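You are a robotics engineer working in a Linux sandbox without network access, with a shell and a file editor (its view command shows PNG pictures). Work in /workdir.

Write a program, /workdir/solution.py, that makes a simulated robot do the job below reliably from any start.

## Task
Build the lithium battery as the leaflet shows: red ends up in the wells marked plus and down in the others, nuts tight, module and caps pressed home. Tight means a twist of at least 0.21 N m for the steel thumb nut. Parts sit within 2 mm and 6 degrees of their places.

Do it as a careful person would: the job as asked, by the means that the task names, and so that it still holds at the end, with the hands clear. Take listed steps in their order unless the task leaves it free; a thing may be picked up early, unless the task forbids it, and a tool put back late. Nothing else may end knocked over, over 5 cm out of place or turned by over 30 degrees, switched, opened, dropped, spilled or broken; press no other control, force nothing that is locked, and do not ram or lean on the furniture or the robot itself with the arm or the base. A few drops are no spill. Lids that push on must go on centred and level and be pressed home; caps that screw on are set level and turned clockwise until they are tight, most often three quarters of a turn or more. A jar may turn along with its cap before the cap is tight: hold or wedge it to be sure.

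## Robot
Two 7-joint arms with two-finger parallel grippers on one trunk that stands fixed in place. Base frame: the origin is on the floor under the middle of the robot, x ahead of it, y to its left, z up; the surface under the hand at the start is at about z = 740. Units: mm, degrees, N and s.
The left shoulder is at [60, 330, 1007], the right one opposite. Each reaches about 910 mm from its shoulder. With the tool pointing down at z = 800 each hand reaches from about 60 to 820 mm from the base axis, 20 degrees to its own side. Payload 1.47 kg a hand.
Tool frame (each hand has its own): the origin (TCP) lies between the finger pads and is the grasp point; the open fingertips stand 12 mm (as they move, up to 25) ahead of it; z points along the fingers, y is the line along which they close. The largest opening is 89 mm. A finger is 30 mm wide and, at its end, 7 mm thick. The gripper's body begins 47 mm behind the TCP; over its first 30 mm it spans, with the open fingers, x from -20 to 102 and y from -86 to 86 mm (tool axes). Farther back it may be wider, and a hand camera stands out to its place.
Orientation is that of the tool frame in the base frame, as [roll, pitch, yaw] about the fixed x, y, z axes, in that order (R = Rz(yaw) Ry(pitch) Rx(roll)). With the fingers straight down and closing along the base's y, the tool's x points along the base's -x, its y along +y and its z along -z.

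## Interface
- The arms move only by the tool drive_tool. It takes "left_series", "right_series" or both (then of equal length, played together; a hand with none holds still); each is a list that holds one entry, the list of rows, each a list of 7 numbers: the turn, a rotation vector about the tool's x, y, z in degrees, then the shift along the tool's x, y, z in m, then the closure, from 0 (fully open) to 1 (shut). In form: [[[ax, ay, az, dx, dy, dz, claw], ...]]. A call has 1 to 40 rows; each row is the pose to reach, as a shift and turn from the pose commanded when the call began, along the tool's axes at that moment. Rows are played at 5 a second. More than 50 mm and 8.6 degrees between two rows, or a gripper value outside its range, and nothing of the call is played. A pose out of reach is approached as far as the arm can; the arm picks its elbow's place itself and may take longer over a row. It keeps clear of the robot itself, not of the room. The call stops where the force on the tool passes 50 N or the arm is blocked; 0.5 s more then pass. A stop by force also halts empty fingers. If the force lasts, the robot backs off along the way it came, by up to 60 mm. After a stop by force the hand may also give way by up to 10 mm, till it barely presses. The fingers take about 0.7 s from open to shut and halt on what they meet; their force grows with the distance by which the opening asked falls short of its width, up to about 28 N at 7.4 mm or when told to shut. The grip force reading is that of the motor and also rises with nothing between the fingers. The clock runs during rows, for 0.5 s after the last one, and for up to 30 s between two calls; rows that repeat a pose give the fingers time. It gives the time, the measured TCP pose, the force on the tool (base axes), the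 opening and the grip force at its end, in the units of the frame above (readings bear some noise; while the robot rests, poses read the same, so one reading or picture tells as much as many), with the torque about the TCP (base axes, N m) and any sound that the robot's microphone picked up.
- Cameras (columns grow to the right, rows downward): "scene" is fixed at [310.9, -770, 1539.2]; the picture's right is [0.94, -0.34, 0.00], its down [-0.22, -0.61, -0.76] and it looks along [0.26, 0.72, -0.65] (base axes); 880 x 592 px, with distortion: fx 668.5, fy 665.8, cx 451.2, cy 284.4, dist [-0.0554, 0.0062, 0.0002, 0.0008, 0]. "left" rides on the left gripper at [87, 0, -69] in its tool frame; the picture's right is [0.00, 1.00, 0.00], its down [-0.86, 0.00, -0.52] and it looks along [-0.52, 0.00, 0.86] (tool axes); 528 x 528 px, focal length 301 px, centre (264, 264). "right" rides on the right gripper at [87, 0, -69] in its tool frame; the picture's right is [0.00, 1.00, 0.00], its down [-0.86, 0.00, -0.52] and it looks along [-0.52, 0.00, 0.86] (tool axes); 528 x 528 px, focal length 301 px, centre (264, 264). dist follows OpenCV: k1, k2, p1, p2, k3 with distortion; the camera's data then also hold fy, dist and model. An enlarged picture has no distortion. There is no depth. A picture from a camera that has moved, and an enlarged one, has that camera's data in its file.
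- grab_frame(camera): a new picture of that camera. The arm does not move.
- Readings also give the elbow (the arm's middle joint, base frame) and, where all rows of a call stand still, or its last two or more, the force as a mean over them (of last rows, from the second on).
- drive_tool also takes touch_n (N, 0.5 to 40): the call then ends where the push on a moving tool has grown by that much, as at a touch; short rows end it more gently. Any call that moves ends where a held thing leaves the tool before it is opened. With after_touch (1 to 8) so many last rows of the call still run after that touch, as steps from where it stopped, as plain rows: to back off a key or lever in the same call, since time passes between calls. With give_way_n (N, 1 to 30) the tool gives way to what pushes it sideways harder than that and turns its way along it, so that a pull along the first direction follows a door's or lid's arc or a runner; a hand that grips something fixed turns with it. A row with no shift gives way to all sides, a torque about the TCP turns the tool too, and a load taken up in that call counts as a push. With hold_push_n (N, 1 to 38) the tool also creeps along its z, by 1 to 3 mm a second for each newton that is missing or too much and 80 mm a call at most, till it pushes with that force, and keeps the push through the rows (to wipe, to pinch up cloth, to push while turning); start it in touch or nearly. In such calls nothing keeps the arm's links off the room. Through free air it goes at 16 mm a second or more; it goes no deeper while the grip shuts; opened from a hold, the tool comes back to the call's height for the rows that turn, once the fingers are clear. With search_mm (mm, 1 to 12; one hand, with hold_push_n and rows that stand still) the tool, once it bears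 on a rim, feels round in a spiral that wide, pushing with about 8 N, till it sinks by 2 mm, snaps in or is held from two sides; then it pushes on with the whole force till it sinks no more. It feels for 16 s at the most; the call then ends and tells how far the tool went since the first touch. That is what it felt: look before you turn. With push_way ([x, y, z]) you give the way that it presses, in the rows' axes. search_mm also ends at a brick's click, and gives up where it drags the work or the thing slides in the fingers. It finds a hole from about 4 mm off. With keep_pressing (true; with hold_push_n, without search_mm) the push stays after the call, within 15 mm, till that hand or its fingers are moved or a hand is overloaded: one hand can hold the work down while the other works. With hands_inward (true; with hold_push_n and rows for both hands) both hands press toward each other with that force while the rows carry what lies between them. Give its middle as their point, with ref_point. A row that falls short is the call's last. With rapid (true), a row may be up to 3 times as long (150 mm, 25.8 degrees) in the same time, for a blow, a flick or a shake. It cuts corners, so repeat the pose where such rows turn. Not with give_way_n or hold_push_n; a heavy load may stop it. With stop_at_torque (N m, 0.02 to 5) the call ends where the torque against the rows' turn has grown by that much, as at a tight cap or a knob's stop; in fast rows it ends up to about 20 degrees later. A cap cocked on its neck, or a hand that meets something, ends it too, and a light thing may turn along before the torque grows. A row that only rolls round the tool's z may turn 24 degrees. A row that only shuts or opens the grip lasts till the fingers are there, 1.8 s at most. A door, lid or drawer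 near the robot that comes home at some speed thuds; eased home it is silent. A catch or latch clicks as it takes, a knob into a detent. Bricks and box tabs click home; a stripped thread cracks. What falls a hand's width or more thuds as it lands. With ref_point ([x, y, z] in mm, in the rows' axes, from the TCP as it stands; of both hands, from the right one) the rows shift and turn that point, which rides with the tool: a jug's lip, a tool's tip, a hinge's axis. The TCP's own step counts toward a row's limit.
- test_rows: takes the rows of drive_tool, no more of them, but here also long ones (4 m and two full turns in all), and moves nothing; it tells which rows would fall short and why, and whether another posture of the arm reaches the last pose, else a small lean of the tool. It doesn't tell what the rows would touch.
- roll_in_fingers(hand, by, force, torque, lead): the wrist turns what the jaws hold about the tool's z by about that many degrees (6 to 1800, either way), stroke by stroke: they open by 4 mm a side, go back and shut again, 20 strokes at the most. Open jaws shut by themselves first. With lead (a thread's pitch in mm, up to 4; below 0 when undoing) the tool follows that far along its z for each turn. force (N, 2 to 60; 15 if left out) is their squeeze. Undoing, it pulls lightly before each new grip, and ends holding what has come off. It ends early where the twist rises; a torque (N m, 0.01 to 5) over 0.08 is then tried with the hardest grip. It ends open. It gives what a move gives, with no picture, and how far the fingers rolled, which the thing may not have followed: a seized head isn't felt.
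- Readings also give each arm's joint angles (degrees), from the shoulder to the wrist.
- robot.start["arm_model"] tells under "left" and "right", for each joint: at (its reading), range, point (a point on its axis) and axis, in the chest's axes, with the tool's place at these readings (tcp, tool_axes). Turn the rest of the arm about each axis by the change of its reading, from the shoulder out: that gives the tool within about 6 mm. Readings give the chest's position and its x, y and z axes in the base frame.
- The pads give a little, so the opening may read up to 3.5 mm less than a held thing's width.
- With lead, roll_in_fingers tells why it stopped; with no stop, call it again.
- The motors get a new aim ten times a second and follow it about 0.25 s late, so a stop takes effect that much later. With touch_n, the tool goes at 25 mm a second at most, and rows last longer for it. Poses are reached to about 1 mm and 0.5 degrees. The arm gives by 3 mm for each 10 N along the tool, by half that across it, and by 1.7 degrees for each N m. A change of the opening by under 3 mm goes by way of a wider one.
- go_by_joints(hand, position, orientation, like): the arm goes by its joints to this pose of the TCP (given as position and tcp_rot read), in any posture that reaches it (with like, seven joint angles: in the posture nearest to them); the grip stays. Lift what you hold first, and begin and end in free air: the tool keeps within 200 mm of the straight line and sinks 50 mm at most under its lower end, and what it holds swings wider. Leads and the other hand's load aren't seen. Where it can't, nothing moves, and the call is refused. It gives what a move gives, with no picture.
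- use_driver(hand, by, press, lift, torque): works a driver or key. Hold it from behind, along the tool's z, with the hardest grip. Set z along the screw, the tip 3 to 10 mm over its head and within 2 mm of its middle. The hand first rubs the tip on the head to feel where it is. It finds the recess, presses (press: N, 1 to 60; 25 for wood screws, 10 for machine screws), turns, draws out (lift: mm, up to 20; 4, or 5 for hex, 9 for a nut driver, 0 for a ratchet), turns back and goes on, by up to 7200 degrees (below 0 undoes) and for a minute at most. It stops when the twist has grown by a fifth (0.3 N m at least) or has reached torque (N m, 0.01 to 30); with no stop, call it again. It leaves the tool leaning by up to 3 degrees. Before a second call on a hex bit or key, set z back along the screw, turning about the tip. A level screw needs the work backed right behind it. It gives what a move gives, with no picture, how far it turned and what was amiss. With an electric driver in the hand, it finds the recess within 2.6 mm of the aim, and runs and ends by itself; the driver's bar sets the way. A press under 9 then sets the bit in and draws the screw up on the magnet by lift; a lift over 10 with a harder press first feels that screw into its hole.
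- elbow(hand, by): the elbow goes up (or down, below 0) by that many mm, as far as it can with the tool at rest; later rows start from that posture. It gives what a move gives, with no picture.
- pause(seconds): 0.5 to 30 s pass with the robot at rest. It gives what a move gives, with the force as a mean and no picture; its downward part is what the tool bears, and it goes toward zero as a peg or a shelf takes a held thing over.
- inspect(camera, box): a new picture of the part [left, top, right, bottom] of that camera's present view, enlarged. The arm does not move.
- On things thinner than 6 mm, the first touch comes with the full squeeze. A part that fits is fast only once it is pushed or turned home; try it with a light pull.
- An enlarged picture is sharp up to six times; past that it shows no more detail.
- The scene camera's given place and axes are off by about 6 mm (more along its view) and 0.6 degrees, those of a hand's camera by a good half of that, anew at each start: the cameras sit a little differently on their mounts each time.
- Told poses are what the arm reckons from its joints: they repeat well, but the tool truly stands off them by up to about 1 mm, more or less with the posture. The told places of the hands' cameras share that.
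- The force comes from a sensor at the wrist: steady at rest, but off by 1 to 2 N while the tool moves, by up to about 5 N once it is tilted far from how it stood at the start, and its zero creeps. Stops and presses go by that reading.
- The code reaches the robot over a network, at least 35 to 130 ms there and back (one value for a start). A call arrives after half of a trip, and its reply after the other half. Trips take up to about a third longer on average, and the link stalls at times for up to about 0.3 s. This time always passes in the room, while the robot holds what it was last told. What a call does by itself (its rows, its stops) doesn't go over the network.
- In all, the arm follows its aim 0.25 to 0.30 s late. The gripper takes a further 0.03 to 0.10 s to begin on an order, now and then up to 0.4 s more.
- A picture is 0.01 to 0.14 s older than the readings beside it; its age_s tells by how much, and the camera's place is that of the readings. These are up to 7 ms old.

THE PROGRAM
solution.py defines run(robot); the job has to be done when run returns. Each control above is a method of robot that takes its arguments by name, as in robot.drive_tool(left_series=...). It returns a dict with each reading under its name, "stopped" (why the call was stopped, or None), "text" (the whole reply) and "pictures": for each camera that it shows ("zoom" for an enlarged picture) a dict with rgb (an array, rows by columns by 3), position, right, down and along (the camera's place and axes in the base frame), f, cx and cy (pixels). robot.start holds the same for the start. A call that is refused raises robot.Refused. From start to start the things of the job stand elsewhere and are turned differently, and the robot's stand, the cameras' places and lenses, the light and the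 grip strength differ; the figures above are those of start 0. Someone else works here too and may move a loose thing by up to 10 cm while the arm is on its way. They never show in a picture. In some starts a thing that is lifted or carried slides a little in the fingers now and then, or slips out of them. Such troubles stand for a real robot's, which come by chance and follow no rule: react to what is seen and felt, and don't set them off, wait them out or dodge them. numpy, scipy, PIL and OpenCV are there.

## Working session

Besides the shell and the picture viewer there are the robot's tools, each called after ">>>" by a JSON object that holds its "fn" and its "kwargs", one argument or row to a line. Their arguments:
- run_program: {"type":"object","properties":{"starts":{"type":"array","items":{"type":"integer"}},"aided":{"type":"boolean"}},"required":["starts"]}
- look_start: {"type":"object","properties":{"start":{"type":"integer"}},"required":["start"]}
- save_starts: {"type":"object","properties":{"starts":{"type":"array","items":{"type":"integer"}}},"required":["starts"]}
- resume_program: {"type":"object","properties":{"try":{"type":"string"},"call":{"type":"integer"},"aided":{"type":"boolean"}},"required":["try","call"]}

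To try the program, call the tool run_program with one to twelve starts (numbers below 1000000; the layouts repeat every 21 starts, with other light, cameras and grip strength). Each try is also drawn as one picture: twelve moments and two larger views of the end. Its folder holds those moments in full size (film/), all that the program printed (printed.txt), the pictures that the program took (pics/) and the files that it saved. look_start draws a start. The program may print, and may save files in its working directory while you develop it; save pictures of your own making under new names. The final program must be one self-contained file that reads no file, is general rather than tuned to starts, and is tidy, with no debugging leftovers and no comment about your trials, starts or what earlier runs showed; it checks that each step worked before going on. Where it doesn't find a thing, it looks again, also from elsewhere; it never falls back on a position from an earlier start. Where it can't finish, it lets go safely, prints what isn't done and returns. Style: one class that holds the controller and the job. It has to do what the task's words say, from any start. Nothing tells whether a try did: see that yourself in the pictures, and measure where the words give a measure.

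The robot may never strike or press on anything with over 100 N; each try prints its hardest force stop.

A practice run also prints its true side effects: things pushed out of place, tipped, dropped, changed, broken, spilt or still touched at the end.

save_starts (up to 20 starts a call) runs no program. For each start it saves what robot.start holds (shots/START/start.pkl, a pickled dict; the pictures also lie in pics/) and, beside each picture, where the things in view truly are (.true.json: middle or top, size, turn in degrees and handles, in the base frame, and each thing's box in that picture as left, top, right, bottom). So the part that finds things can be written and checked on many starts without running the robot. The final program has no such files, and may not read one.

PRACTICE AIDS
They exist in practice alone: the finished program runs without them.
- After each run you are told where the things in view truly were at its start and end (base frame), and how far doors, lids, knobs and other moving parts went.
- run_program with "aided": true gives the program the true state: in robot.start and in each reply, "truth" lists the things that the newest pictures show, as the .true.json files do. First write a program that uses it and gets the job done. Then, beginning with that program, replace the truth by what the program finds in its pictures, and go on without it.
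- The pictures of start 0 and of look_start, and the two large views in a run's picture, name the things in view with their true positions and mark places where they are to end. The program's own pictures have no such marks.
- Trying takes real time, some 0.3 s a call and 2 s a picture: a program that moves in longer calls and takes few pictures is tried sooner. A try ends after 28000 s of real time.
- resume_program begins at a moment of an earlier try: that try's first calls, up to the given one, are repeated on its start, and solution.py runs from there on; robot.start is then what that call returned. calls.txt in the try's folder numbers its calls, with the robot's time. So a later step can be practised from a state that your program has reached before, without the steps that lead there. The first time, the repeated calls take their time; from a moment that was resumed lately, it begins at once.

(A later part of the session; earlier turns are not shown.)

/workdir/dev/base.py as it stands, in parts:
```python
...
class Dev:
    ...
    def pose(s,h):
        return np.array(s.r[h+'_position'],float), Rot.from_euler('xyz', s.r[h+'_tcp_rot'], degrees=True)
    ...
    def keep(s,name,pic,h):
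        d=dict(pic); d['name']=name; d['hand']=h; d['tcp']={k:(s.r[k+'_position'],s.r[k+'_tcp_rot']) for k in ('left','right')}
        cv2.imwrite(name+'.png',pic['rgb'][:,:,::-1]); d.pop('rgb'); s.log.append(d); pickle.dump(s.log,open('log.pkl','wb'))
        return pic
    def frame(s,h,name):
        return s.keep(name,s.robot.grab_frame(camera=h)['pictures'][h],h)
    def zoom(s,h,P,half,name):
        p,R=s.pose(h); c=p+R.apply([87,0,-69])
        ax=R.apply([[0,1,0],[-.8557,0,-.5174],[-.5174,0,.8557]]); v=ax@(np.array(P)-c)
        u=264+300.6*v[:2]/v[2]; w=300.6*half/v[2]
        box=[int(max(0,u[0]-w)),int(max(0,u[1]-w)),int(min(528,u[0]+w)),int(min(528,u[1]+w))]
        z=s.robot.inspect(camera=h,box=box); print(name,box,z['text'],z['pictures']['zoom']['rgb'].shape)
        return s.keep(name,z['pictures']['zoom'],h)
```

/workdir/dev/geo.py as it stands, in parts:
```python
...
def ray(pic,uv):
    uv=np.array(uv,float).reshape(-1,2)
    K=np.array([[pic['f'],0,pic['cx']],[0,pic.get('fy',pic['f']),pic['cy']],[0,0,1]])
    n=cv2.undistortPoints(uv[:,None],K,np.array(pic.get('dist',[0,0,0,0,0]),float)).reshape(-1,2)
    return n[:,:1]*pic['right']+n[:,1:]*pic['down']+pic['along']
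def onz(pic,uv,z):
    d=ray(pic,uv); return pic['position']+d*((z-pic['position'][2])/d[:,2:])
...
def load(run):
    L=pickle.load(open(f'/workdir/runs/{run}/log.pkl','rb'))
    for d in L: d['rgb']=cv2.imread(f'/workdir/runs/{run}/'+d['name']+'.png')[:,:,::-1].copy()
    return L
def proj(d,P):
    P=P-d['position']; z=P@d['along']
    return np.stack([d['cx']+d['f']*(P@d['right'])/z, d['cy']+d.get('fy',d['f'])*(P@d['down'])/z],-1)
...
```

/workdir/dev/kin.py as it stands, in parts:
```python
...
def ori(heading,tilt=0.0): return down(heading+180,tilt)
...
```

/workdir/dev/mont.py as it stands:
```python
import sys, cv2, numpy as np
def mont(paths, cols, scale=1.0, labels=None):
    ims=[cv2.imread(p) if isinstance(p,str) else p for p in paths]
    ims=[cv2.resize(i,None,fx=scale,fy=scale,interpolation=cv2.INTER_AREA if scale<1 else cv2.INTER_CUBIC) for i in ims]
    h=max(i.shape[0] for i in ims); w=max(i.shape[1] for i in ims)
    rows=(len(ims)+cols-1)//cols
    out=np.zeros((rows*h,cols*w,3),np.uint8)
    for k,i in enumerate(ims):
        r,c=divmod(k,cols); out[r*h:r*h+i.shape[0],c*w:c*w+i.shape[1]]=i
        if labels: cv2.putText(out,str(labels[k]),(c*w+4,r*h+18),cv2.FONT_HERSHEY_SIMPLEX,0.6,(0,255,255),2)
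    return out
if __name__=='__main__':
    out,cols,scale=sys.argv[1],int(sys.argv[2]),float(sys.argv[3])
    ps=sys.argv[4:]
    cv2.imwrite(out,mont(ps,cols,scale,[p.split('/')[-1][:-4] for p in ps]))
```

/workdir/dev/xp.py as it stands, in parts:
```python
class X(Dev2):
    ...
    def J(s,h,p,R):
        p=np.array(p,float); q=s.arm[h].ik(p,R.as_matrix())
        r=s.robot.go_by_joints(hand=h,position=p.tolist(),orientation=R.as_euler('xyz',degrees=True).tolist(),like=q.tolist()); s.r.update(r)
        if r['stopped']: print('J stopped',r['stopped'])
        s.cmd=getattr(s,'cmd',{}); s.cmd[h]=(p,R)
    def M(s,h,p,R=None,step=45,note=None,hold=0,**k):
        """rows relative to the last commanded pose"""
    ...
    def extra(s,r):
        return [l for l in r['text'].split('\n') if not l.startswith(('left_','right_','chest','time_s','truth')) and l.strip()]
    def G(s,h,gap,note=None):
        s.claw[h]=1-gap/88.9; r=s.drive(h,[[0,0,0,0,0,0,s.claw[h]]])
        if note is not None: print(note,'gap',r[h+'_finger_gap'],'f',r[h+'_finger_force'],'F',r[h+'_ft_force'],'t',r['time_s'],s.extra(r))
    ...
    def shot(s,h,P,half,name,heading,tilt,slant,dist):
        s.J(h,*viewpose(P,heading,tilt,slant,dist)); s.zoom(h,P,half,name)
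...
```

View /workdir/view/a.png

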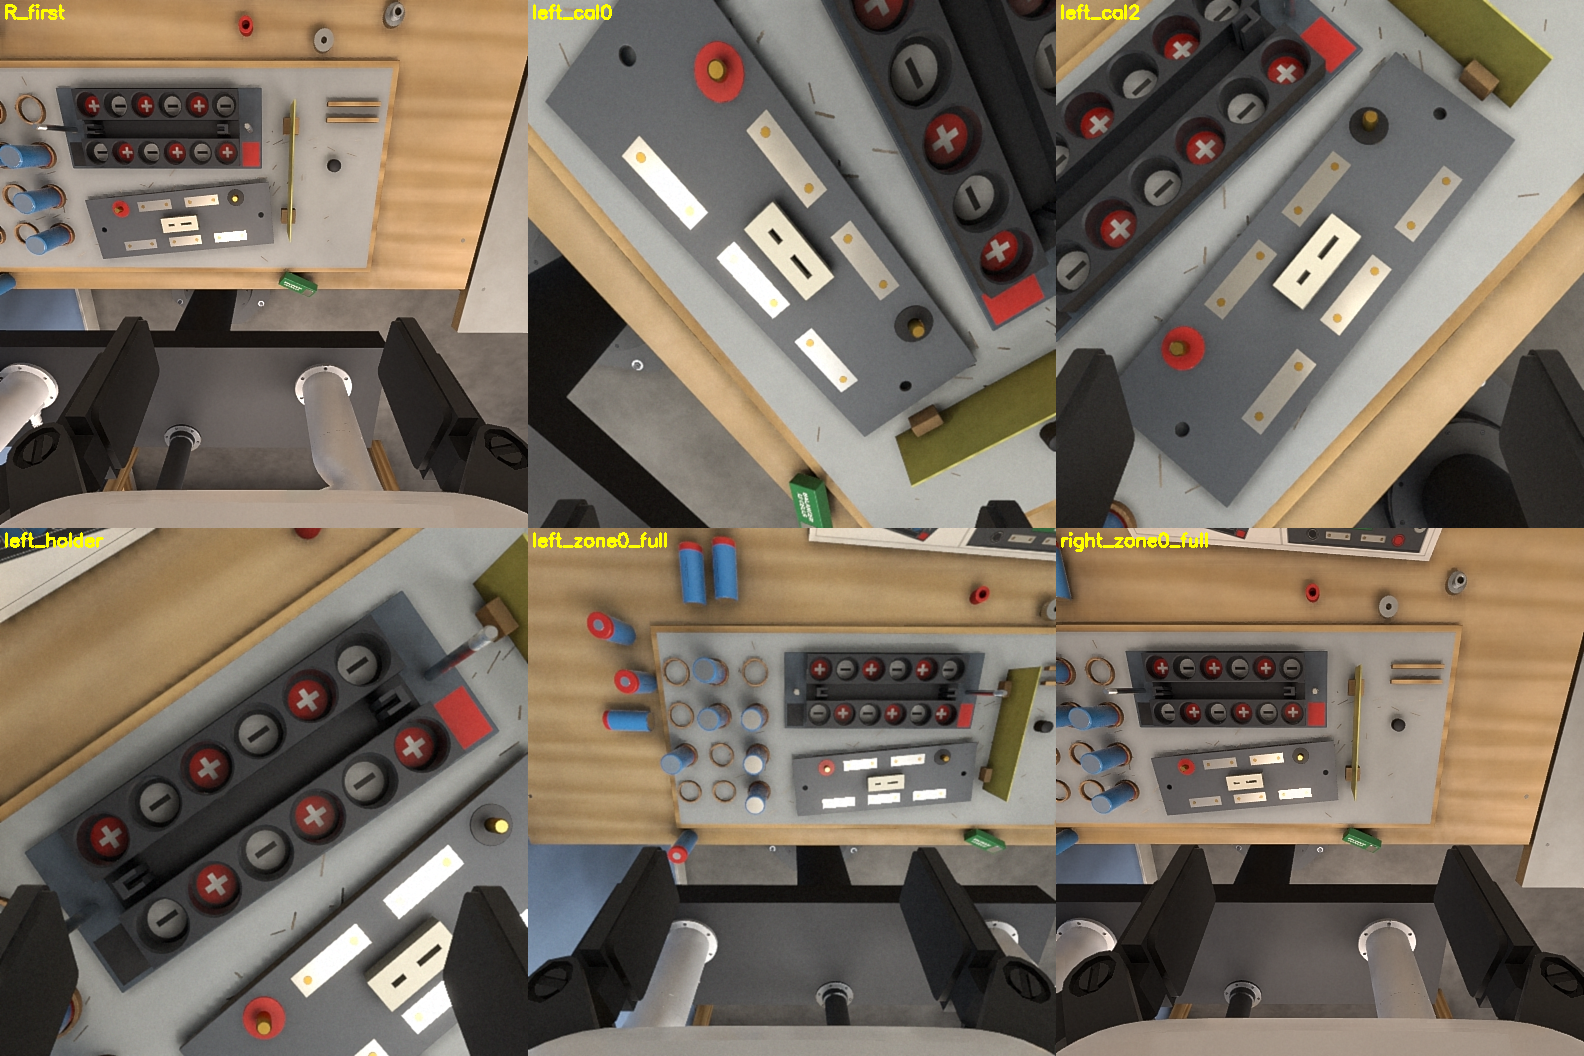

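```bash
cd /workdir; tail -2 runs/012_start16/out.txt | cut -c1-600; grep "^search" runs/012_start16/out.txt | cut -c130-700; tail -3 runs/012_start16/calls.txt | cut -c1-200; python3 dev/mont.py view/a.png 2 1 runs/012_start16/{inhand,cells}.png
```

```text
Refused: it found no way there; nothing moved
3 stopped in row 4 (left hand): it sank and bears again, or is held from two sides; the commanded pose is now the measured one ["left joints allow a turn about the tool's z of: [160.0, -270.0]", 'the left tool went since the first touch: [-2.9, 1.0, 0.4]', 'stopped in row 4 (left hand): it sank and bears again, or is held from two sides; the commanded pose is now the measured one']
 stopped in row 4 (left hand): it sank and bears again, or is held from two sides; the commanded pose is now the measured one ["left joints allow a turn about the tool's z of: [150.0, -250.0]", 'the left tool went since the first touch: [-2.8, 1.6, 0.4]', 'stopped in row 4 (left hand): it sank and bears again, or is held from two sides; the commanded pose is now the measured one']
topped in row 4 (left hand): it sank and bears again, or is held from two sides; the commanded pose is now the measured one ["left joints allow a turn about the tool's z of: [130.0, -260.0]", 'the left tool went since the first touch: [-1.4, 0.8, -15.5]', 'stopped in row 4 (left hand): it sank and bears again, or is held from two sides; the commanded pose is now the measured one']
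["left joints allow a turn about the tool's z of: [160.0, -260.0]", 'the left tool went since the first touch: [1.1, 3.8, 0.0]']
128 237.2 s drive_tool
129 238.6 s go_by_joints
130 238.7 s inspect
```

View /workdir/view/a.png

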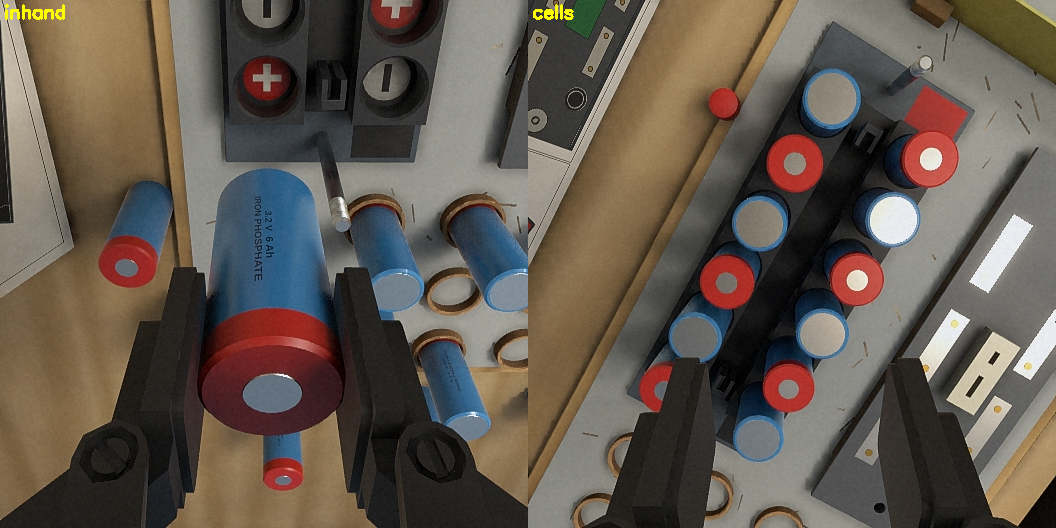

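```bash
cd /workdir; python3 - <<'E'
import re
s=open('dev/xp.py').read()
s=s.replace("if not l.startswith(('left_','right_','chest','time_s','truth'))","if not l.startswith(('left_','right_','chest','time_s','truth','left joints','right joints','stopped'))")
open('dev/xp.py','w').write(s)
E
cat > dev/x2.py <<'E'
def go(d):
    T=np.array([420,-239,784.]); H=np.array([485,-39,0.]); L=np.array([325,-39,0.])
    d.J('left',[450,330,1100],ori(0,0)); h='right'
    d.shot(h,H+[0,-137,835],45,'studR',-90,55,60,200)
    d.shot(h,H+[0,137,835],45,'studL',90,-10,-35,250)
    d.J(h,[400,-330,1200],ori(0,10)); r=d.robot.inspect(camera=h,box=[200,0,528,328]); d.keep('zone',r['pictures']['zoom'],h)
    print([(t['name'],t['centre'],t['size'],t['yaw'],t['tilt']) for t in r['truth']])
    R=ori(0,0); d.J(h,T+130*Z,R); d.G(h,20)
    d.M(h,[T[0],T[1],817-14+25],note='div down'); d.G(h,0,'grip'); d.M(h,T+200*Z,note='lift',hold=2)
    d.frame(h,'div_in')
    R=ori(90,0); d.J(h,H+984*Z,R); d.M(h,H+885*Z,note='over'); d.frame(h,'div_over')
    d.M(h,H+828*Z,step=5,touch_n=8,note='div in'); d.frame(h,'div_done')
    d.G(h,12,'open'); d.M(h,H+984*Z)
    d.shot(h,H+800*Z,170,'div',60,20,10,330)
    d.J(h,L+900*Z,R); d.G(h,40); d.M(h,L+(765.5+25)*Z,note='lid down'); d.frame(h,'lid_pre'); d.G(h,0,'grip'); d.M(h,L+930*Z,note='lift',hold=3)
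    d.frame(h,'lid_in'); d.M(h,H+930*Z,note='over',hold=2); d.frame(h,'lid_over')
E
cat dev/base.py dev/kin.py dev/model.py dev/xp.py dev/x2.py > solution.py
```

```text
(no output)
```

>>> {"fn": "resume_program", "kwargs": {
  "try": "012_start16",
  "call": 130,
  "aided": true
}}

```text
start 16: the program ran to its end; ended at 244 s after 3 calls; force stops 0; side effects: none; picture: runs/013_start16/film.png
truly, at the start (base frame, mm): lithium cell middle [573.0, 242.0, 786.0], turned 34.0 degrees; lithium cell middle [269.0, 356.0, 775.0], turned -7.0 degrees; lithium cell middle [315.0, 162.0, 786.0], turned 25.0 degrees; lithium cell middle [381.0, 286.0, 786.0], turned -166.0 degrees; lithium cell middle [384.0, 363.0, 775.0], turned -127.0 degrees; lithium cell middle [381.0, 162.0, 786.0], turned 51.0 degrees; lithium cell middle [504.0, 371.0, 775.0], turned 6.0 degrees; lithium cell middle [447.0, 224.0, 786.0], turned 44.0 degrees; lithium cell middle [447.0, 162.0, 786.0], turned -51.0 degrees; lithium cell middle [596.0, 154.0, 775.0], turned 152.0 degrees; lithium cell middle [513.0, 224.0, 786.0], turned -3.0 degrees; lithium cell middle [253.0, 170.0, 786.0], turned 5.0 degrees; cell divider middle [420.0, -239.0, 784.0], turned 0.0 degrees; contact lid middle [325.0, -39.0, 765.0], turned -90.0 degrees; steel thumb nut middle [228.0, -153.0, 751.0], turned 117.0 degrees; steel thumb nut middle [291.0, -417.0, 751.0], turned 51.0 degrees
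truly, at the end (base frame, mm): lithium cell middle [453.0, -139.0, 795.0], turned 34.0 degrees; lithium cell middle [452.0, -58.0, 795.0], turned -7.0 degrees; lithium cell middle [452.0, -99.0, 795.0], turned 24.0 degrees; lithium cell middle [452.0, -19.0, 795.0], turned -167.0 degrees; lithium cell middle [453.0, 21.0, 795.0], turned -127.0 degrees; lithium cell middle [452.0, 61.0, 795.0], turned 51.0 degrees; lithium cell middle [518.0, -98.0, 795.0], turned 6.0 degrees; lithium cell middle [518.0, -139.0, 795.0], turned 43.0 degrees; lithium cell middle [518.0, -58.0, 795.0], turned -51.0 degrees; lithium cell middle [518.0, -18.0, 795.0], turned 152.0 degrees; lithium cell middle [518.0, 21.0, 795.0], turned -3.0 degrees; lithium cell middle [518.0, 61.0, 795.0], turned 5.0 degrees; cell divider middle [420.0, -239.0, 784.0], turned 0.0 degrees; contact lid middle [325.0, -39.0, 765.0], turned -90.0 degrees; steel thumb nut middle [228.0, -153.0, 751.0], turned 117.0 degrees; balancer module middle [404.0, -353.0, 764.0], turned -95.0 degrees
```

```bash
cd /workdir; R=$(ls -d runs/*|tail -1); echo $R; cut -c1-900 $R/out.txt; python3 dev/mont.py view/a.png 3 0.9 $R/{studR,studL,zone,div_in,div_over,div,lid_pre,lid_in,lid_over}.png
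```

```text
runs/013_start16
Traceback (most recent call last):
  File "solution.py", line 132, in run
    try: go(X(robot))
         ~~^^^^^^^^^^
  File "solution.py", line 138, in go
    d.shot(h,H+[0,-137,835],45,'studR',-90,55,60,200)
    ~~~~~~^^^^^^^^^^^^^^^^^^^^^^^^^^^^^^^^^^^^^^^^^^^
  File "solution.py", line 128, in shot
    s.J(h,*viewpose(P,heading,tilt,slant,dist)); s.zoom(h,P,half,name)
                                                 ~~~~~~^^^^^^^^^^^^^^^
  File "solution.py", line 44, in zoom
    z=s.robot.inspect(camera=h,box=box); print(name,box,z['text'],z['pictures']['zoom']['rgb'].shape)
Refused: 2506 is not a number from 0 to 528[ WARN:0@0.007] global loadsave.cpp:275 findDecoder imread_('runs/013_start16/studR.png'): can't open/read file: check file path/integrity
[ WARN:0@0.007] global loadsave.cpp:275 findDecoder imread_('runs/013_start16/studL.png'): can't open/read file: check file path/integrity
[ WARN:0@0.007] global loadsave.cpp:275 findDecoder imread_('runs/013_start16/zone.png'): can't open/read file: check file path/integrity
[ WARN:0@0.007] global loadsave.cpp:275 findDecoder imread_('runs/013_start16/div_in.png'): can't open/read file: check file path/integrity
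[ WARN:0@0.007] global loadsave.cpp:275 findDecoder imread_('runs/013_start16/div_over.png'): can't open/read file: check file path/integrity
[ WARN:0@0.007] global loadsave.cpp:275 findDecoder imread_('runs/013_start16/div.png'): can't open/read file: check file path/integrity
[ WARN:0@0.007] global loadsave.cpp:275 findDecoder imread_('runs/013_start16/lid_pre.png'): can't open/read file: check file path/integrity
[ WARN:0@0.007] global loadsave.cpp:275 findDecoder imread_('runs/013_start16/lid_in.png'): can't open/read file: check file path/integrity
[ WARN:0@0.007] global loadsave.cpp:275 findDecoder imread_('runs/013_start16/lid_over.png'): can't open/read file: check file path/integrity
Traceback (most recent call last):
  File "/workdir/dev/mont.py", line 15, in <module>
    cv2.imwrite(out,mont(ps,cols,scale,[p.split('/')[-1][:-4] for p in ps]))
                    ~~~~^^^^^^^^^^^^^^^^^^^^^^^^^^^^^^^^^^^^^^^^^^^^^^^^^^^
  File "/workdir/dev/mont.py", line 4, in mont
    ims=[cv2.resize(i,None,fx=scale,fy=scale,interpolation=cv2.INTER_AREA if scale<1 else cv2.INTER_CUBIC) for i in ims]
         ~~~~~~~~~~^^^^^^^^^^^^^^^^^^^^^^^^^^^^^^^^^^^^^^^^^^^^^^^^^^^^^^^^^^^^^^^^^^^^^^^^^^^^^^^^^^^^^^^
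cv2.error: OpenCV(4.12.0) /io/opencv/modules/imgproc/src/resize.cpp:4208: error: (-215:Assertion failed) !ssize.empty() in function 'resize'
```

```bash
cd /workdir; sed -i "s/'studR',-90,55,60,200/'studR',-90,0,55,220/; s/'studL',90,-10,-35,250/'studL',0,0,55,220/" dev/x2.py
cat dev/base.py dev/kin.py dev/model.py dev/xp.py dev/x2.py > solution.py
```

```text
(no output)
```

>>> {"fn": "resume_program", "kwargs": {
  "try": "012_start16",
  "call": 130,
  "aided": true
}}

```text
start 16: the program ran to its end; ended at 276 s after 31 calls; force stops 0; side effects: cells lid is still touched; picture: runs/014_start16/film.png
truly, at the start (base frame, mm): lithium cell middle [573.0, 242.0, 786.0], turned 34.0 degrees; lithium cell middle [269.0, 356.0, 775.0], turned -7.0 degrees; lithium cell middle [315.0, 162.0, 786.0], turned 25.0 degrees; lithium cell middle [381.0, 286.0, 786.0], turned -166.0 degrees; lithium cell middle [384.0, 363.0, 775.0], turned -127.0 degrees; lithium cell middle [381.0, 162.0, 786.0], turned 51.0 degrees; lithium cell middle [504.0, 371.0, 775.0], turned 6.0 degrees; lithium cell middle [447.0, 224.0, 786.0], turned 44.0 degrees; lithium cell middle [447.0, 162.0, 786.0], turned -51.0 degrees; lithium cell middle [596.0, 154.0, 775.0], turned 152.0 degrees; lithium cell middle [513.0, 224.0, 786.0], turned -3.0 degrees; lithium cell middle [253.0, 170.0, 786.0], turned 5.0 degrees; cell divider middle [420.0, -239.0, 784.0], turned 0.0 degrees; contact lid middle [325.0, -39.0, 765.0], turned -90.0 degrees; steel thumb nut middle [228.0, -153.0, 751.0], turned 117.0 degrees; steel thumb nut middle [291.0, -417.0, 751.0], turned 51.0 degrees
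truly, at the end (base frame, mm): lithium cell middle [453.0, -139.0, 795.0], turned 34.0 degrees; lithium cell middle [452.0, -58.0, 795.0], turned -7.0 degrees; lithium cell middle [452.0, -99.0, 795.0], turned 24.0 degrees; lithium cell middle [452.0, -19.0, 795.0], turned -167.0 degrees; lithium cell middle [453.0, 21.0, 795.0], turned -127.0 degrees; lithium cell middle [452.0, 61.0, 795.0], turned 51.0 degrees; lithium cell middle [518.0, -98.0, 795.0], turned 6.0 degrees; lithium cell middle [518.0, -139.0, 795.0], turned 43.0 degrees; lithium cell middle [518.0, -58.0, 795.0], turned -51.0 degrees; lithium cell middle [518.0, -18.0, 795.0], turned 152.0 degrees; lithium cell middle [518.0, 21.0, 795.0], turned -3.0 degrees; lithium cell middle [518.0, 61.0, 795.0], turned 5.0 degrees; cell divider middle [485.0, -35.0, 809.0], turned 90.0 degrees; contact lid middle [485.0, -38.0, 904.0], turned -90.0 degrees; steel thumb nut middle [228.0, -153.0, 751.0], turned 117.0 degrees; steel thumb nut middle [291.0, -417.0, 751.0], turned 51.0 degrees
```

```bash
cd /workdir; R=$(ls -d runs/*|tail -1); echo $R; cut -c1-900 $R/out.txt; python3 dev/mont.py view/a.png 3 0.9 $R/{studR,studL,zone,div_in,div_over,div,lid_pre,lid_in,lid_over}.png
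```

```text
runs/014_start16
studR [196, 329, 331, 463] 3.91 times; it has an f, cx and cy of its own (528, 528, 3)
studL [195, 331, 330, 466] 3.91 times; it has an f, cx and cy of its own (528, 528, 3)
[('lithium cell', [453.0, -139.0, 795.0], [32.0, 32.0, 70.0], 34.0, 0), ('lithium cell', [452.0, -58.0, 795.0], [32.0, 32.0, 70.0], -7.0, 0), ('lithium cell', [452.0, -99.0, 795.0], [32.0, 32.0, 70.0], 24.0, 180), ('lithium cell', [452.0, -19.0, 795.0], [32.0, 32.0, 70.0], -167.0, 180), ('lithium cell', [453.0, 21.0, 795.0], [32.0, 32.0, 70.0], -127.0, 0), ('lithium cell', [452.0, 61.0, 795.0], [32.0, 32.0, 70.0], 51.0, 180), ('lithium cell', [518.0, -98.0, 795.0], [32.0, 32.0, 70.0], 6.0, 0), ('lithium cell', [518.0, -139.0, 795.0], [32.0, 32.0, 70.0], 43.0, 180), ('lithium cell', [518.0, -58.0, 795.0], [32.0, 32.0, 70.0], -51.0, 180), ('lithium cell', [518.0, -18.0, 795.0], [32.0, 32.0, 70.0], 152.0, 0), ('lithium cell', [518.0, 21.0, 795.0], [32.0, 32.0, 70.0], -3.0, 180), ('lithium cell', [518.0, 61.0, 795.0], [32.0, 32.0, 70.0], 5.0, 0), ('cell divider', [420.0, -239.0, 784.0], [200
div down to [ 420. -239.  828.] err [0.3 0.  0.1] [0.  0.1 0. ] F [-0.3, 0.6, -0.3] M [-0.09, -0.04, 0.0] gap 19.6 t 254.3  []
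grip gap 1.9 f 23.1 F [-0.6, 0.5, -0.3] t 255.5 []
lift to [ 420. -239.  984.] err [-0.1  0.3 -0.4] [0.  0.1 0. ] F [-0.7, 0.4, -1.0] M [-0.06, -0.09, -0.01] gap 1.9 t 257.3  []
over to [485. -39. 885.] err [-0.1  0.1 -0.2] [ 0.   0.1 -0. ] F [-0.5, 0.4, -0.7] M [-0.06, -0.07, 0.0] gap 1.9 t 260.8  []
div in to [485. -39. 828.] err [ 0.8 -0.2 24. ] [ 0.4 -0.2 -0.1] F [-0.5, 0.5, 0.4] M [0.09, -0.03, 0.0] gap 1.9 t 263.4 stopped in row 10 (right hand): the force on the tool changed by as much as was asked; the commanded pose now lies on the row's line, as far along as the tool got []
open gap 12.0 f 0.2 F [-0.3, 0.4, -0.6] t 264.5 []
div [109, 104, 418, 413] 1.71 times; it has an f, cx and cy of its own (528, 528, 3)
lid down to [325.  -39.  790.5] err [-0.3 -0.8 -0.4] [-0.1  0.  -0.1] F [-0.7, 0.5, -0.5] M [-0.08, -0.09, -0.01] gap 40.0 t 270.9  []
grip gap 24.0 f 26.4 F [-0.2, 0.6, 0.0] t 272.0 []
lift to [325. -39. 930.] err [-0.2 -0.4  0.1] [-0.1  0.  -0.1] F [-0.4, 0.6, -3.0] M [-0.09, -0.06, 0.0] gap 24.0 t 274.0  []
over to [485. -39. 930.] err [ 0.2 -0.1 -0.2] [-0.1 -0.1 -0.1] F [-0.6, 0.5, -3.1] M [-0.08, -0.09, 0.0] gap 24.0 t 275.9  []
```

View /workdir/view/a.png

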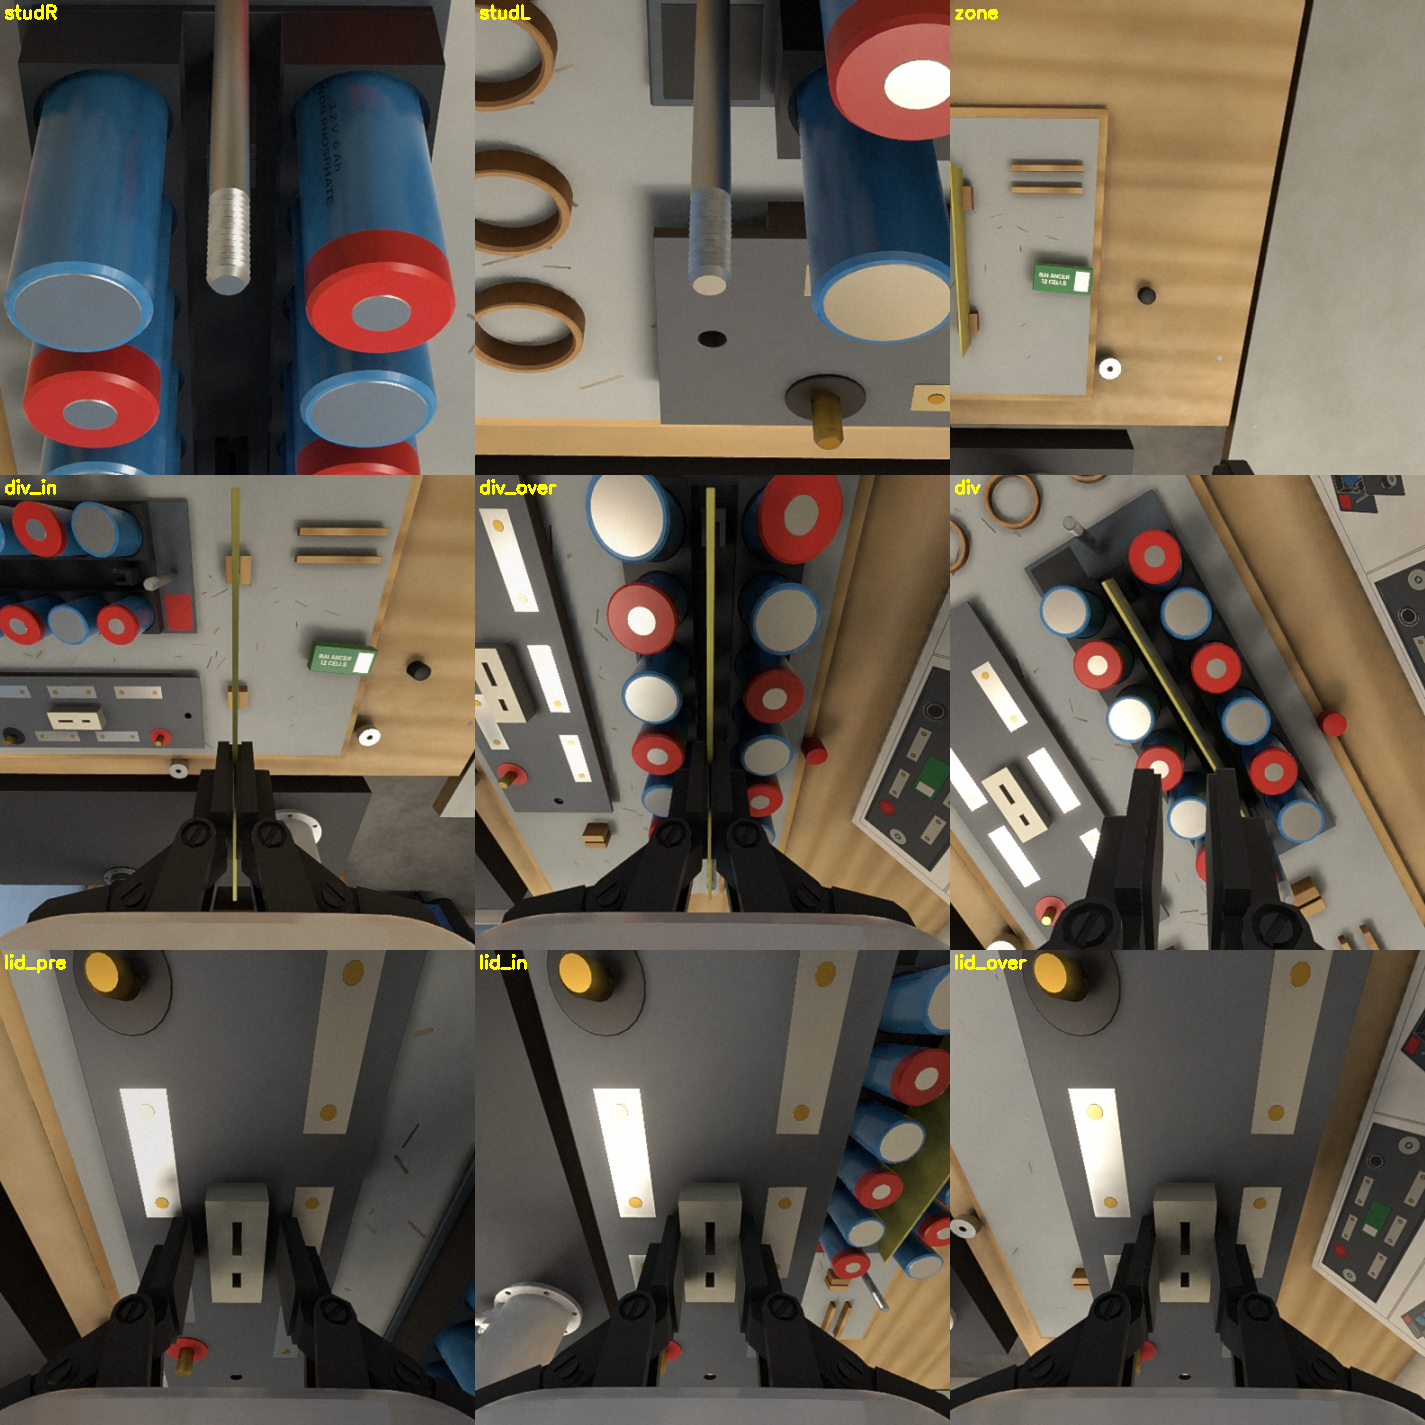

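```bash
cd /workdir; ls runs/007_start16 | head -40; python3 - <<'E'
import sys; sys.path.insert(0,'dev')
from geo import *; from mont import mont
L=load('007_start16'); ims=[]
for d in L:
    if d['name'][0]!='H': continue
    for y in (98,-98):
        u=proj(d,np.array([485,-39+y,785.])); r=d['f']*22/np.linalg.norm(d['position']-[485,-39+y,785.])
        if min(u)<r or max(u)>528-r: continue
        M=np.array([[130/r,0,130-u[0]*130/r],[0,130/r,130-u[1]*130/r]])
        im=cv2.warpAffine(d['rgb'][:,:,::-1],M,(260,260),flags=cv2.INTER_CUBIC)
        ims.append((r,np.clip(255*(im/140.)**.8,0,255).astype('B')))
ims.sort(key=lambda t:-t[0]); print([round(r) for r,_ in ims])
cv2.imwrite('view/a.png',mont([i for _,i in ims[:10]]+[cv2.resize(cv2.imread('runs/014_start16/div_done.png'),(260,260))],4,1.2))
E
```

```text
H0_-140.png
H0_-39.png
H0_62.png
H1_-140.png
H1_-39.png
H1_62.png
H2_-140.png
H2_-39.png
H2_62.png
H3_-140.png
H3_-39.png
H3_62.png
H4_-140.png
H4_-39.png
H4_62.png
H5_-140.png
H5_-39.png
H5_62.png
H6_-140.png
H6_-39.png
H6_62.png
H7_-140.png
H7_-39.png
H7_62.png
L0_-140.png
L0_-39.png
L0_62.png
L1_-140.png
L1_-39.png
L1_62.png
L2_-140.png
L2_-39.png
L2_62.png
L3_-140.png
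L3_-39.png
L3_62.png
calls.txt
film
film.png
log.pkl
[92, 91, 91, 91, 91, 89, 89, 88, 88, 88, 87, 87, 87, 87, 85, 83]
```

View /workdir/view/a.png

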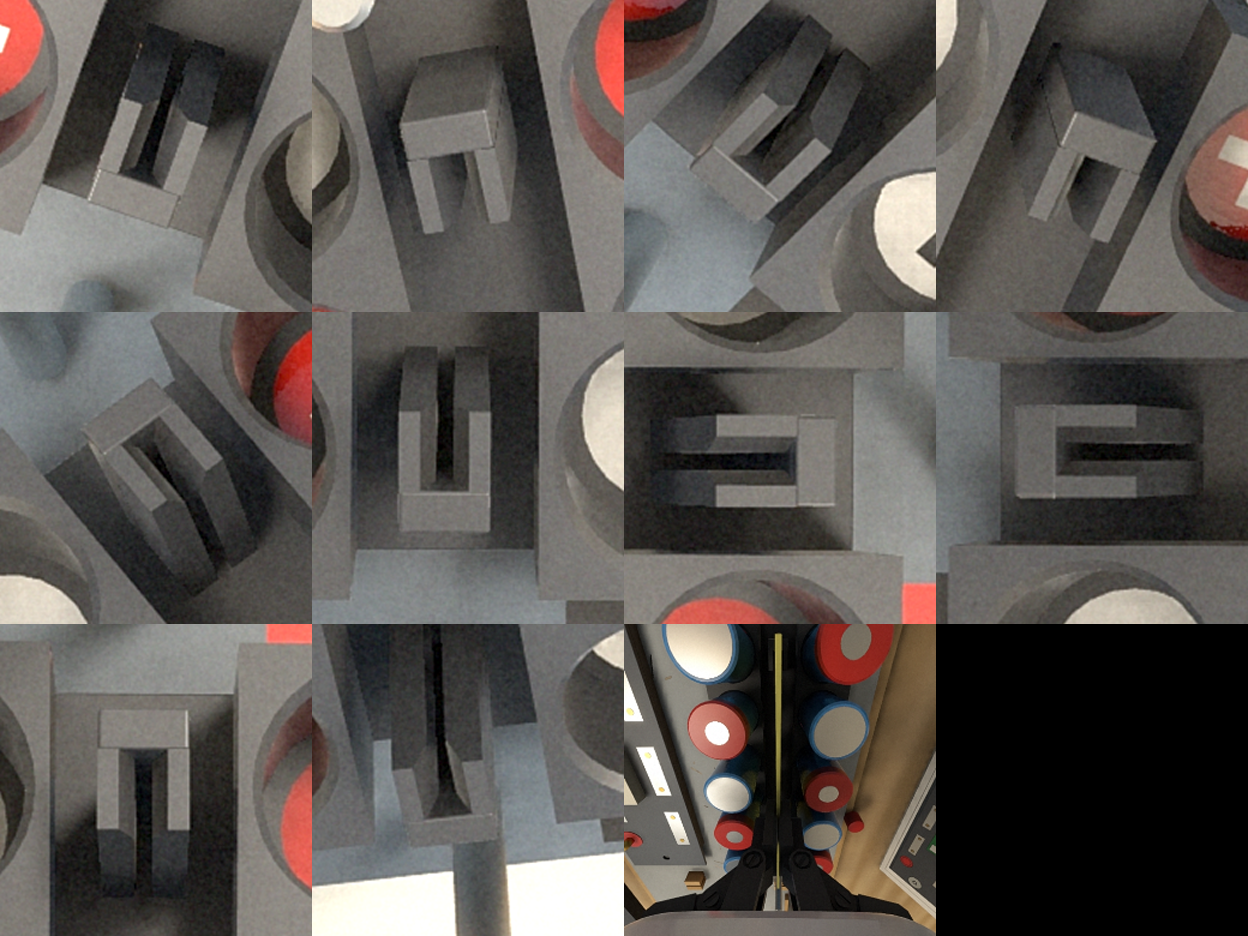

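```bash
cd /workdir; python3 - <<'E'
import sys; sys.path.insert(0,'dev')
from geo import *
D={d['name']:d for d in load('014_start16')}
for n,uv,P in (('studR',[(228/.9,284/.9),(229/.9,190/.9)],(485,-176)),('studL',[((709-475)/.9,285/.9),((710-475)/.9,190/.9)],(485,98))):
    d=D[n]
    for u in uv:
        r=ray(d,u)[0]; t=((np.array(P)-d['position'][:2])@r[:2])/(r[:2]@r[:2]); print(n,d['position']+t*r)
d=D['zone']
for n,u,z in (('cap',((1146-950)/.9,295/.9),760),('mod',((1062-950)/.9,278/.9),777)): print(n,onz(d,u,z))
d=D['div']; print('red',onz(d,((1334-950)/.9,(724-475)/.9),760))
E
grep -o "('balancer[^)]*)\|('[a-z ]*cap[^)]*)" runs/014_start16/out.txt; cat runs/014_start16/calls.txt | tail -32 | head -12
```

```text
studR [ 487.65686627 -176.03937808  845.22164036]
studR [ 487.68158258 -176.0401143   825.25896975]
studL [485.02409104  99.8031877  844.90135056]
studL [485.02502805  99.84287639 824.8988846 ]
cap [[ 383.51687544 -453.40500981  760.        ]]
mod [[ 405.64271076 -351.91502516  777.        ]]
red [[ 578.86570536 -111.0481751   760.        ]]
130 238.7 s inspect
131 241.1 s go_by_joints
132 243.8 s go_by_joints
133 243.9 s inspect
134 246.9 s go_by_joints
135 247.0 s inspect
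136 250.1 s go_by_joints
137 250.1 s inspect
138 251.7 s go_by_joints
139 253.1 s drive_tool
140 254.3 s drive_tool
141 255.5 s drive_tool
```

```bash
cd /workdir; cat > dev/x3.py <<'E'
def go(d):
    T=np.array([420,-239,784.]); H=np.array([485,-39,0.]); L=np.array([325,-39,0.])
    d.J('left',[450,330,1100],ori(0,0)); h='right'
    R=ori(0,0); d.J(h,T+130*Z,R); d.G(h,20)
    d.M(h,[T[0],T[1],817-14+25]); d.G(h,0,'grip'); d.M(h,T+200*Z)
    R=ori(90,0); d.J(h,H+984*Z,R)
    C=H+[0,100,784]; arm=np.array([0,-100,77.]); t=Rot.from_euler('x',-3,degrees=True)
    d.M(h,C+[0,-3,20]+t.apply(arm),t*R,note='over'); d.M(h,C+[0,-3,0]+t.apply(arm),step=5,touch_n=4,note='corner')
    d.M(h,C+[0,1,0]+t.apply(arm),step=2,hold=2,note='slide'); d.M(h,C+[0,.5,-3]+arm,R,step=2,hold=2,note='level'); d.frame(h,'div_level')
    d.M(h,H+826*Z,step=5,touch_n=8,note='div in'); d.frame(h,'div_done')
    d.G(h,12,'open'); d.M(h,H+900*Z)
    d.J(h,L+900*Z,R); d.G(h,40); d.M(h,L+(765.5+25)*Z); d.G(h,0,'grip'); d.M(h,L+930*Z)
    d.M(h,H+900*Z,note='over',hold=2); d.M(h,H+855*Z,step=3,touch_n=8,note='lid on'); d.frame(h,'lid_on')
    d.M(h,d.cmd[h][0],hold=3,hold_push_n=10,note='press'); d.G(h,40,'open'); d.M(h,H+950*Z)
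    d.shot(h,H+[0,-137,845],45,'studR',-90,0,55,220)
    for k,(N,S) in enumerate(((np.array([291,-417,0.]),H+[0,-137,0]),(np.array([228,-153,0.]),H+[0,137,0]))):
        R=ori(45,0); d.J(h,N+900*Z,R); d.G(h,45); d.M(h,N+776*Z); d.G(h,0,'grip'); d.M(h,N+950*Z)
        d.J(h,S+950*Z,R); d.zoom(h,d.pose(h)[0]-25*Z,40,f'nut_in{k}'); d.M(h,S+895*Z,note='over'); d.zoom(h,d.pose(h)[0]-25*Z,40,f'nut_over{k}')
        d.M(h,S+865*Z,step=3,touch_n=5,note='nut on'); d.zoom(h,d.pose(h)[0]-25*Z,40,f'nut_on{k}')
        if k==0: d.M(h,d.cmd[h][0],hold=3,hold_push_n=6,search_mm=3,note='search')
        for i in range(3):
            r=d.robot.roll_in_fingers(hand=h,by=720 if i==0 else 1800,lead=2,torque=0.3); d.r.update(r)
            print('roll',d.pose(h)[0],r[h+'_tcp_rot'],r[h+'_finger_gap'],r[h+'_ft_force'],r[h+'_moment'],r['time_s'],r['stopped'],d.extra(r)); d.zoom(h,d.pose(h)[0]-25*Z,40,f'nut_roll{k}{i}')
            if r['stopped']: break
        d.cmd[h]=d.pose(h); d.claw[h]=.5; d.M(h,S+950*Z)
E
cat dev/base.py dev/kin.py dev/model.py dev/xp.py dev/x3.py > solution.py
```

```text
(no output)
```

>>> {"fn": "resume_program", "kwargs": {
  "try": "012_start16",
  "call": 130,
  "aided": true
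}}

```text
start 16: the program ran to its end; ended at 644 s after 66 calls; force stops 0; side effects: none; picture: runs/015_start16/film.png
truly, at the start (base frame, mm): lithium cell middle [573.0, 242.0, 786.0], turned 34.0 degrees; lithium cell middle [269.0, 356.0, 775.0], turned -7.0 degrees; lithium cell middle [315.0, 162.0, 786.0], turned 25.0 degrees; lithium cell middle [381.0, 286.0, 786.0], turned -166.0 degrees; lithium cell middle [384.0, 363.0, 775.0], turned -127.0 degrees; lithium cell middle [381.0, 162.0, 786.0], turned 51.0 degrees; lithium cell middle [504.0, 371.0, 775.0], turned 6.0 degrees; lithium cell middle [447.0, 224.0, 786.0], turned 44.0 degrees; lithium cell middle [447.0, 162.0, 786.0], turned -51.0 degrees; lithium cell middle [596.0, 154.0, 775.0], turned 152.0 degrees; lithium cell middle [513.0, 224.0, 786.0], turned -3.0 degrees; lithium cell middle [253.0, 170.0, 786.0], turned 5.0 degrees; cell divider middle [420.0, -239.0, 784.0], turned 0.0 degrees; contact lid middle [325.0, -39.0, 765.0], turned -90.0 degrees; steel thumb nut middle [228.0, -153.0, 751.0], turned 117.0 degrees; steel thumb nut middle [291.0, -417.0, 751.0], turned 51.0 degrees
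truly, at the end (base frame, mm): lithium cell middle [452.0, -139.0, 795.0], turned 34.0 degrees; lithium cell middle [452.0, -58.0, 795.0], turned -7.0 degrees; lithium cell middle [452.0, -99.0, 795.0], turned 24.0 degrees; lithium cell middle [452.0, -19.0, 795.0], turned -167.0 degrees; lithium cell middle [453.0, 21.0, 795.0], turned -127.0 degrees; lithium cell middle [452.0, 61.0, 795.0], turned 51.0 degrees; lithium cell middle [518.0, -99.0, 795.0], turned 7.0 degrees; lithium cell middle [518.0, -139.0, 795.0], turned 42.0 degrees; lithium cell middle [518.0, -58.0, 795.0], turned -51.0 degrees; lithium cell middle [518.0, -18.0, 795.0], turned 152.0 degrees; lithium cell middle [518.0, 21.0, 795.0], turned -3.0 degrees; lithium cell middle [518.0, 61.0, 795.0], turned 5.0 degrees; cell divider middle [485.0, -38.0, 793.0], turned 90.0 degrees; contact lid middle [487.0, -40.0, 844.0], turned -91.0 degrees; steel thumb nut middle [478.0, 101.0, 864.0], turned 140.0 degrees; balancer module middle [404.0, -353.0, 764.0], turned -95.0 degrees
```

```bash
cd /workdir; R=$(ls -d runs/*|tail -1); echo $R; grep -v "times; it" $R/out.txt| cut -c1-700 ; python3 dev/mont.py view/a.png 4 0.7 $R/{div_level,lid_on,studR}.png $R/nut_*.png
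```

```text
runs/015_start16
grip gap 1.9 f 23.4 F [-0.3, 0.2, -0.1] t 245.1 []
over to [485.   -37.83 886.13] err [ 0.1   0.73 -0.03] [ 0.2 -0.  -0.1] F [-0.3, 0.7, -0.9] M [-0.09, -0.03, -0.01] gap 1.9 t 250.0  []
corner to [485.   -37.83 866.13] err [ 0.   -0.27  0.07] [ 0.1   0.1  -0.21] F [0.0, 0.5, -0.8] M [-0.09, -0.08, -0.02] gap 1.9 t 251.4  []
slide to [485.   -33.83 866.13] err [ 0.2  -2.57  0.37] [-0.2   0.1  -0.21] F [-0.7, -3.7, 0.5] M [-0.27, -0.04, 0.03] gap 1.9 t 252.8  []
level to [485.  -38.5 858. ] err [ 0.6 -1.6 -0.2] [-0.3  0.1 -0.1] F [-0.4, -2.5, -0.1] M [-0.17, -0.09, 0.02] gap 1.9 t 254.8  []
div in to [485. -39. 826.] err [ 0.8 -1.1 11.4] [-0.2  0.1 -0. ] F [-0.4, -2.4, 0.2] M [-0.15, -0.09, 0.03] gap 1.9 t 256.9 stopped in row 7 (right hand): the force on the tool changed by as much as was asked; the commanded pose now lies on the row's line, as far along as the tool got []
open gap 12.0 f 0.1 F [-0.4, 0.5, -0.3] t 258.0 []
grip gap 24.0 f 27.0 F [-1.4, -2.5, 5.4] t 265.6 []
over to [485. -39. 900.] err [ 0.7 -0.3 -0.7] [-0.2  0.1  0.1] F [-0.5, 0.5, -3.1] M [-0.07, -0.07, -0.01] gap 24.0 t 269.0  []
lid on to [485. -39. 855.] err [ 0.7 -0.3  5.7] [-0.2  0.1  0.1] F [-0.2, 0.4, -2.5] M [-0.16, -0.11, 0.0] gap 24.0 t 272.8 stopped in row 15 (right hand): the force on the tool changed by as much as was asked; the commanded pose now lies on the row's line, as far along as the tool got []
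press to [485.7 -39.3 860.7] err [ 0.4  0.2 -0.1] [ 0.  -0.1  0. ] F [-2.5, -2.9, 9.2] M [-0.18, 0.15, 0.07] gap 24.0 t 274.3  []
open gap 39.6 f 0.1 F [-0.4, 0.7, -0.5] t 275.7 []
grip gap 27.6 f 26.9 F [-0.2, 0.7, -0.4] t 288.1 []
over to [ 485. -176.  895.] err [ 0.2  0.  -0.3] [ 0.14 -0.   -0.1 ] F [-0.4, 0.4, -0.9] M [-0.07, -0.06, 0.0] gap 27.6 t 293.9  []
nut on to [ 485. -176.  865.] err [ 0.4 -0.7 13.4] [ 0.21  0.07 -0.1 ] F [-0.1, 0.1, 0.4] M [-0.08, 0.0, -0.02] gap 27.6 t 296.0 stopped in row 7 (right hand): the force on the tool changed by as much as was asked; the commanded pose now lies on the row's line, as far along as the tool got []
search to [ 485.4 -176.7  878.4] err [-0.1  0.  -0.4] [ 0.41 -0.71 -1.5 ] F [-0.2, 0.9, -0.2] M [-0.07, -0.11, -0.07] gap 27.1 t 303.1 stopped in row 4 (right hand): it sank and bears again, or is held from two sides; the commanded pose is now the measured one ['the right tool went since the first touch: [-0.1, 0.0, -0.4]']
roll [ 485.1 -176.4  875.4] [-179.3, 1.0, -136.9] 41.5 [-0.2, 0.3, -0.6] [-0.05, -0.03, 0.0] 344.2 None ['fingers rolled: 720.0', 'strokes: 5']
roll [ 484.7 -176.4  872. ] [-179.0, 0.3, -126.8] 41.5 [-0.6, 0.5, -0.5] [-0.07, -0.09, 0.0] 405.6 None ['fingers rolled: 890.0', 'strokes: 6']
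roll [ 484.8 -176.6  869.1] [-179.5, -0.2, -127.0] 41.5 [-0.3, 0.4, -0.4] [-0.06, -0.06, 0.0] 465.5 None ['fingers rolled: 900.0', 'strokes: 6']
grip gap 27.1 f 26.9 F [-0.5, 1.2, 1.0] t 473.3 []
over to [485.  98. 895.] err [0.  0.3 0.5] [-0.07 -0.07  0.  ] F [-0.1, 0.4, -0.9] M [-0.06, -0.04, 0.0] gap 27.1 t 479.0  []
nut on to [485.  98. 865.] err [ 0.2  0.5 25.3] [ 0.   -0.14 -0.  ] F [0.7, 0.6, 1.2] M [-0.05, -0.02, -0.01] gap 27.1 t 480.7 stopped in row 5 (right hand): the force on the tool changed by as much as was asked; the commanded pose now lies on the row's line, as far along as the tool got []
roll [482.7  99.  890.9] [179.7, -0.1, -135.4] 41.5 [-0.3, 0.5, -0.6] [-0.07, -0.06, 0.0] 521.8 None ['fingers rolled: 720.0', 'strokes: 5']
roll [480.   98.6 892.2] [179.4, 0.6, -116.0] 41.5 [-0.1, 0.7, -0.2] [-0.1, -0.02, 0.0] 582.0 None ['fingers rolled: 880.0', 'strokes: 6']
roll [477.3  99.5 894.6] [179.4, 0.8, -116.6] 41.5 [-0.3, 0.6, -0.1] [-0.09, -0.05, 0.0] 642.8 None ['fingers rolled: 900.0', 'strokes: 6']
```

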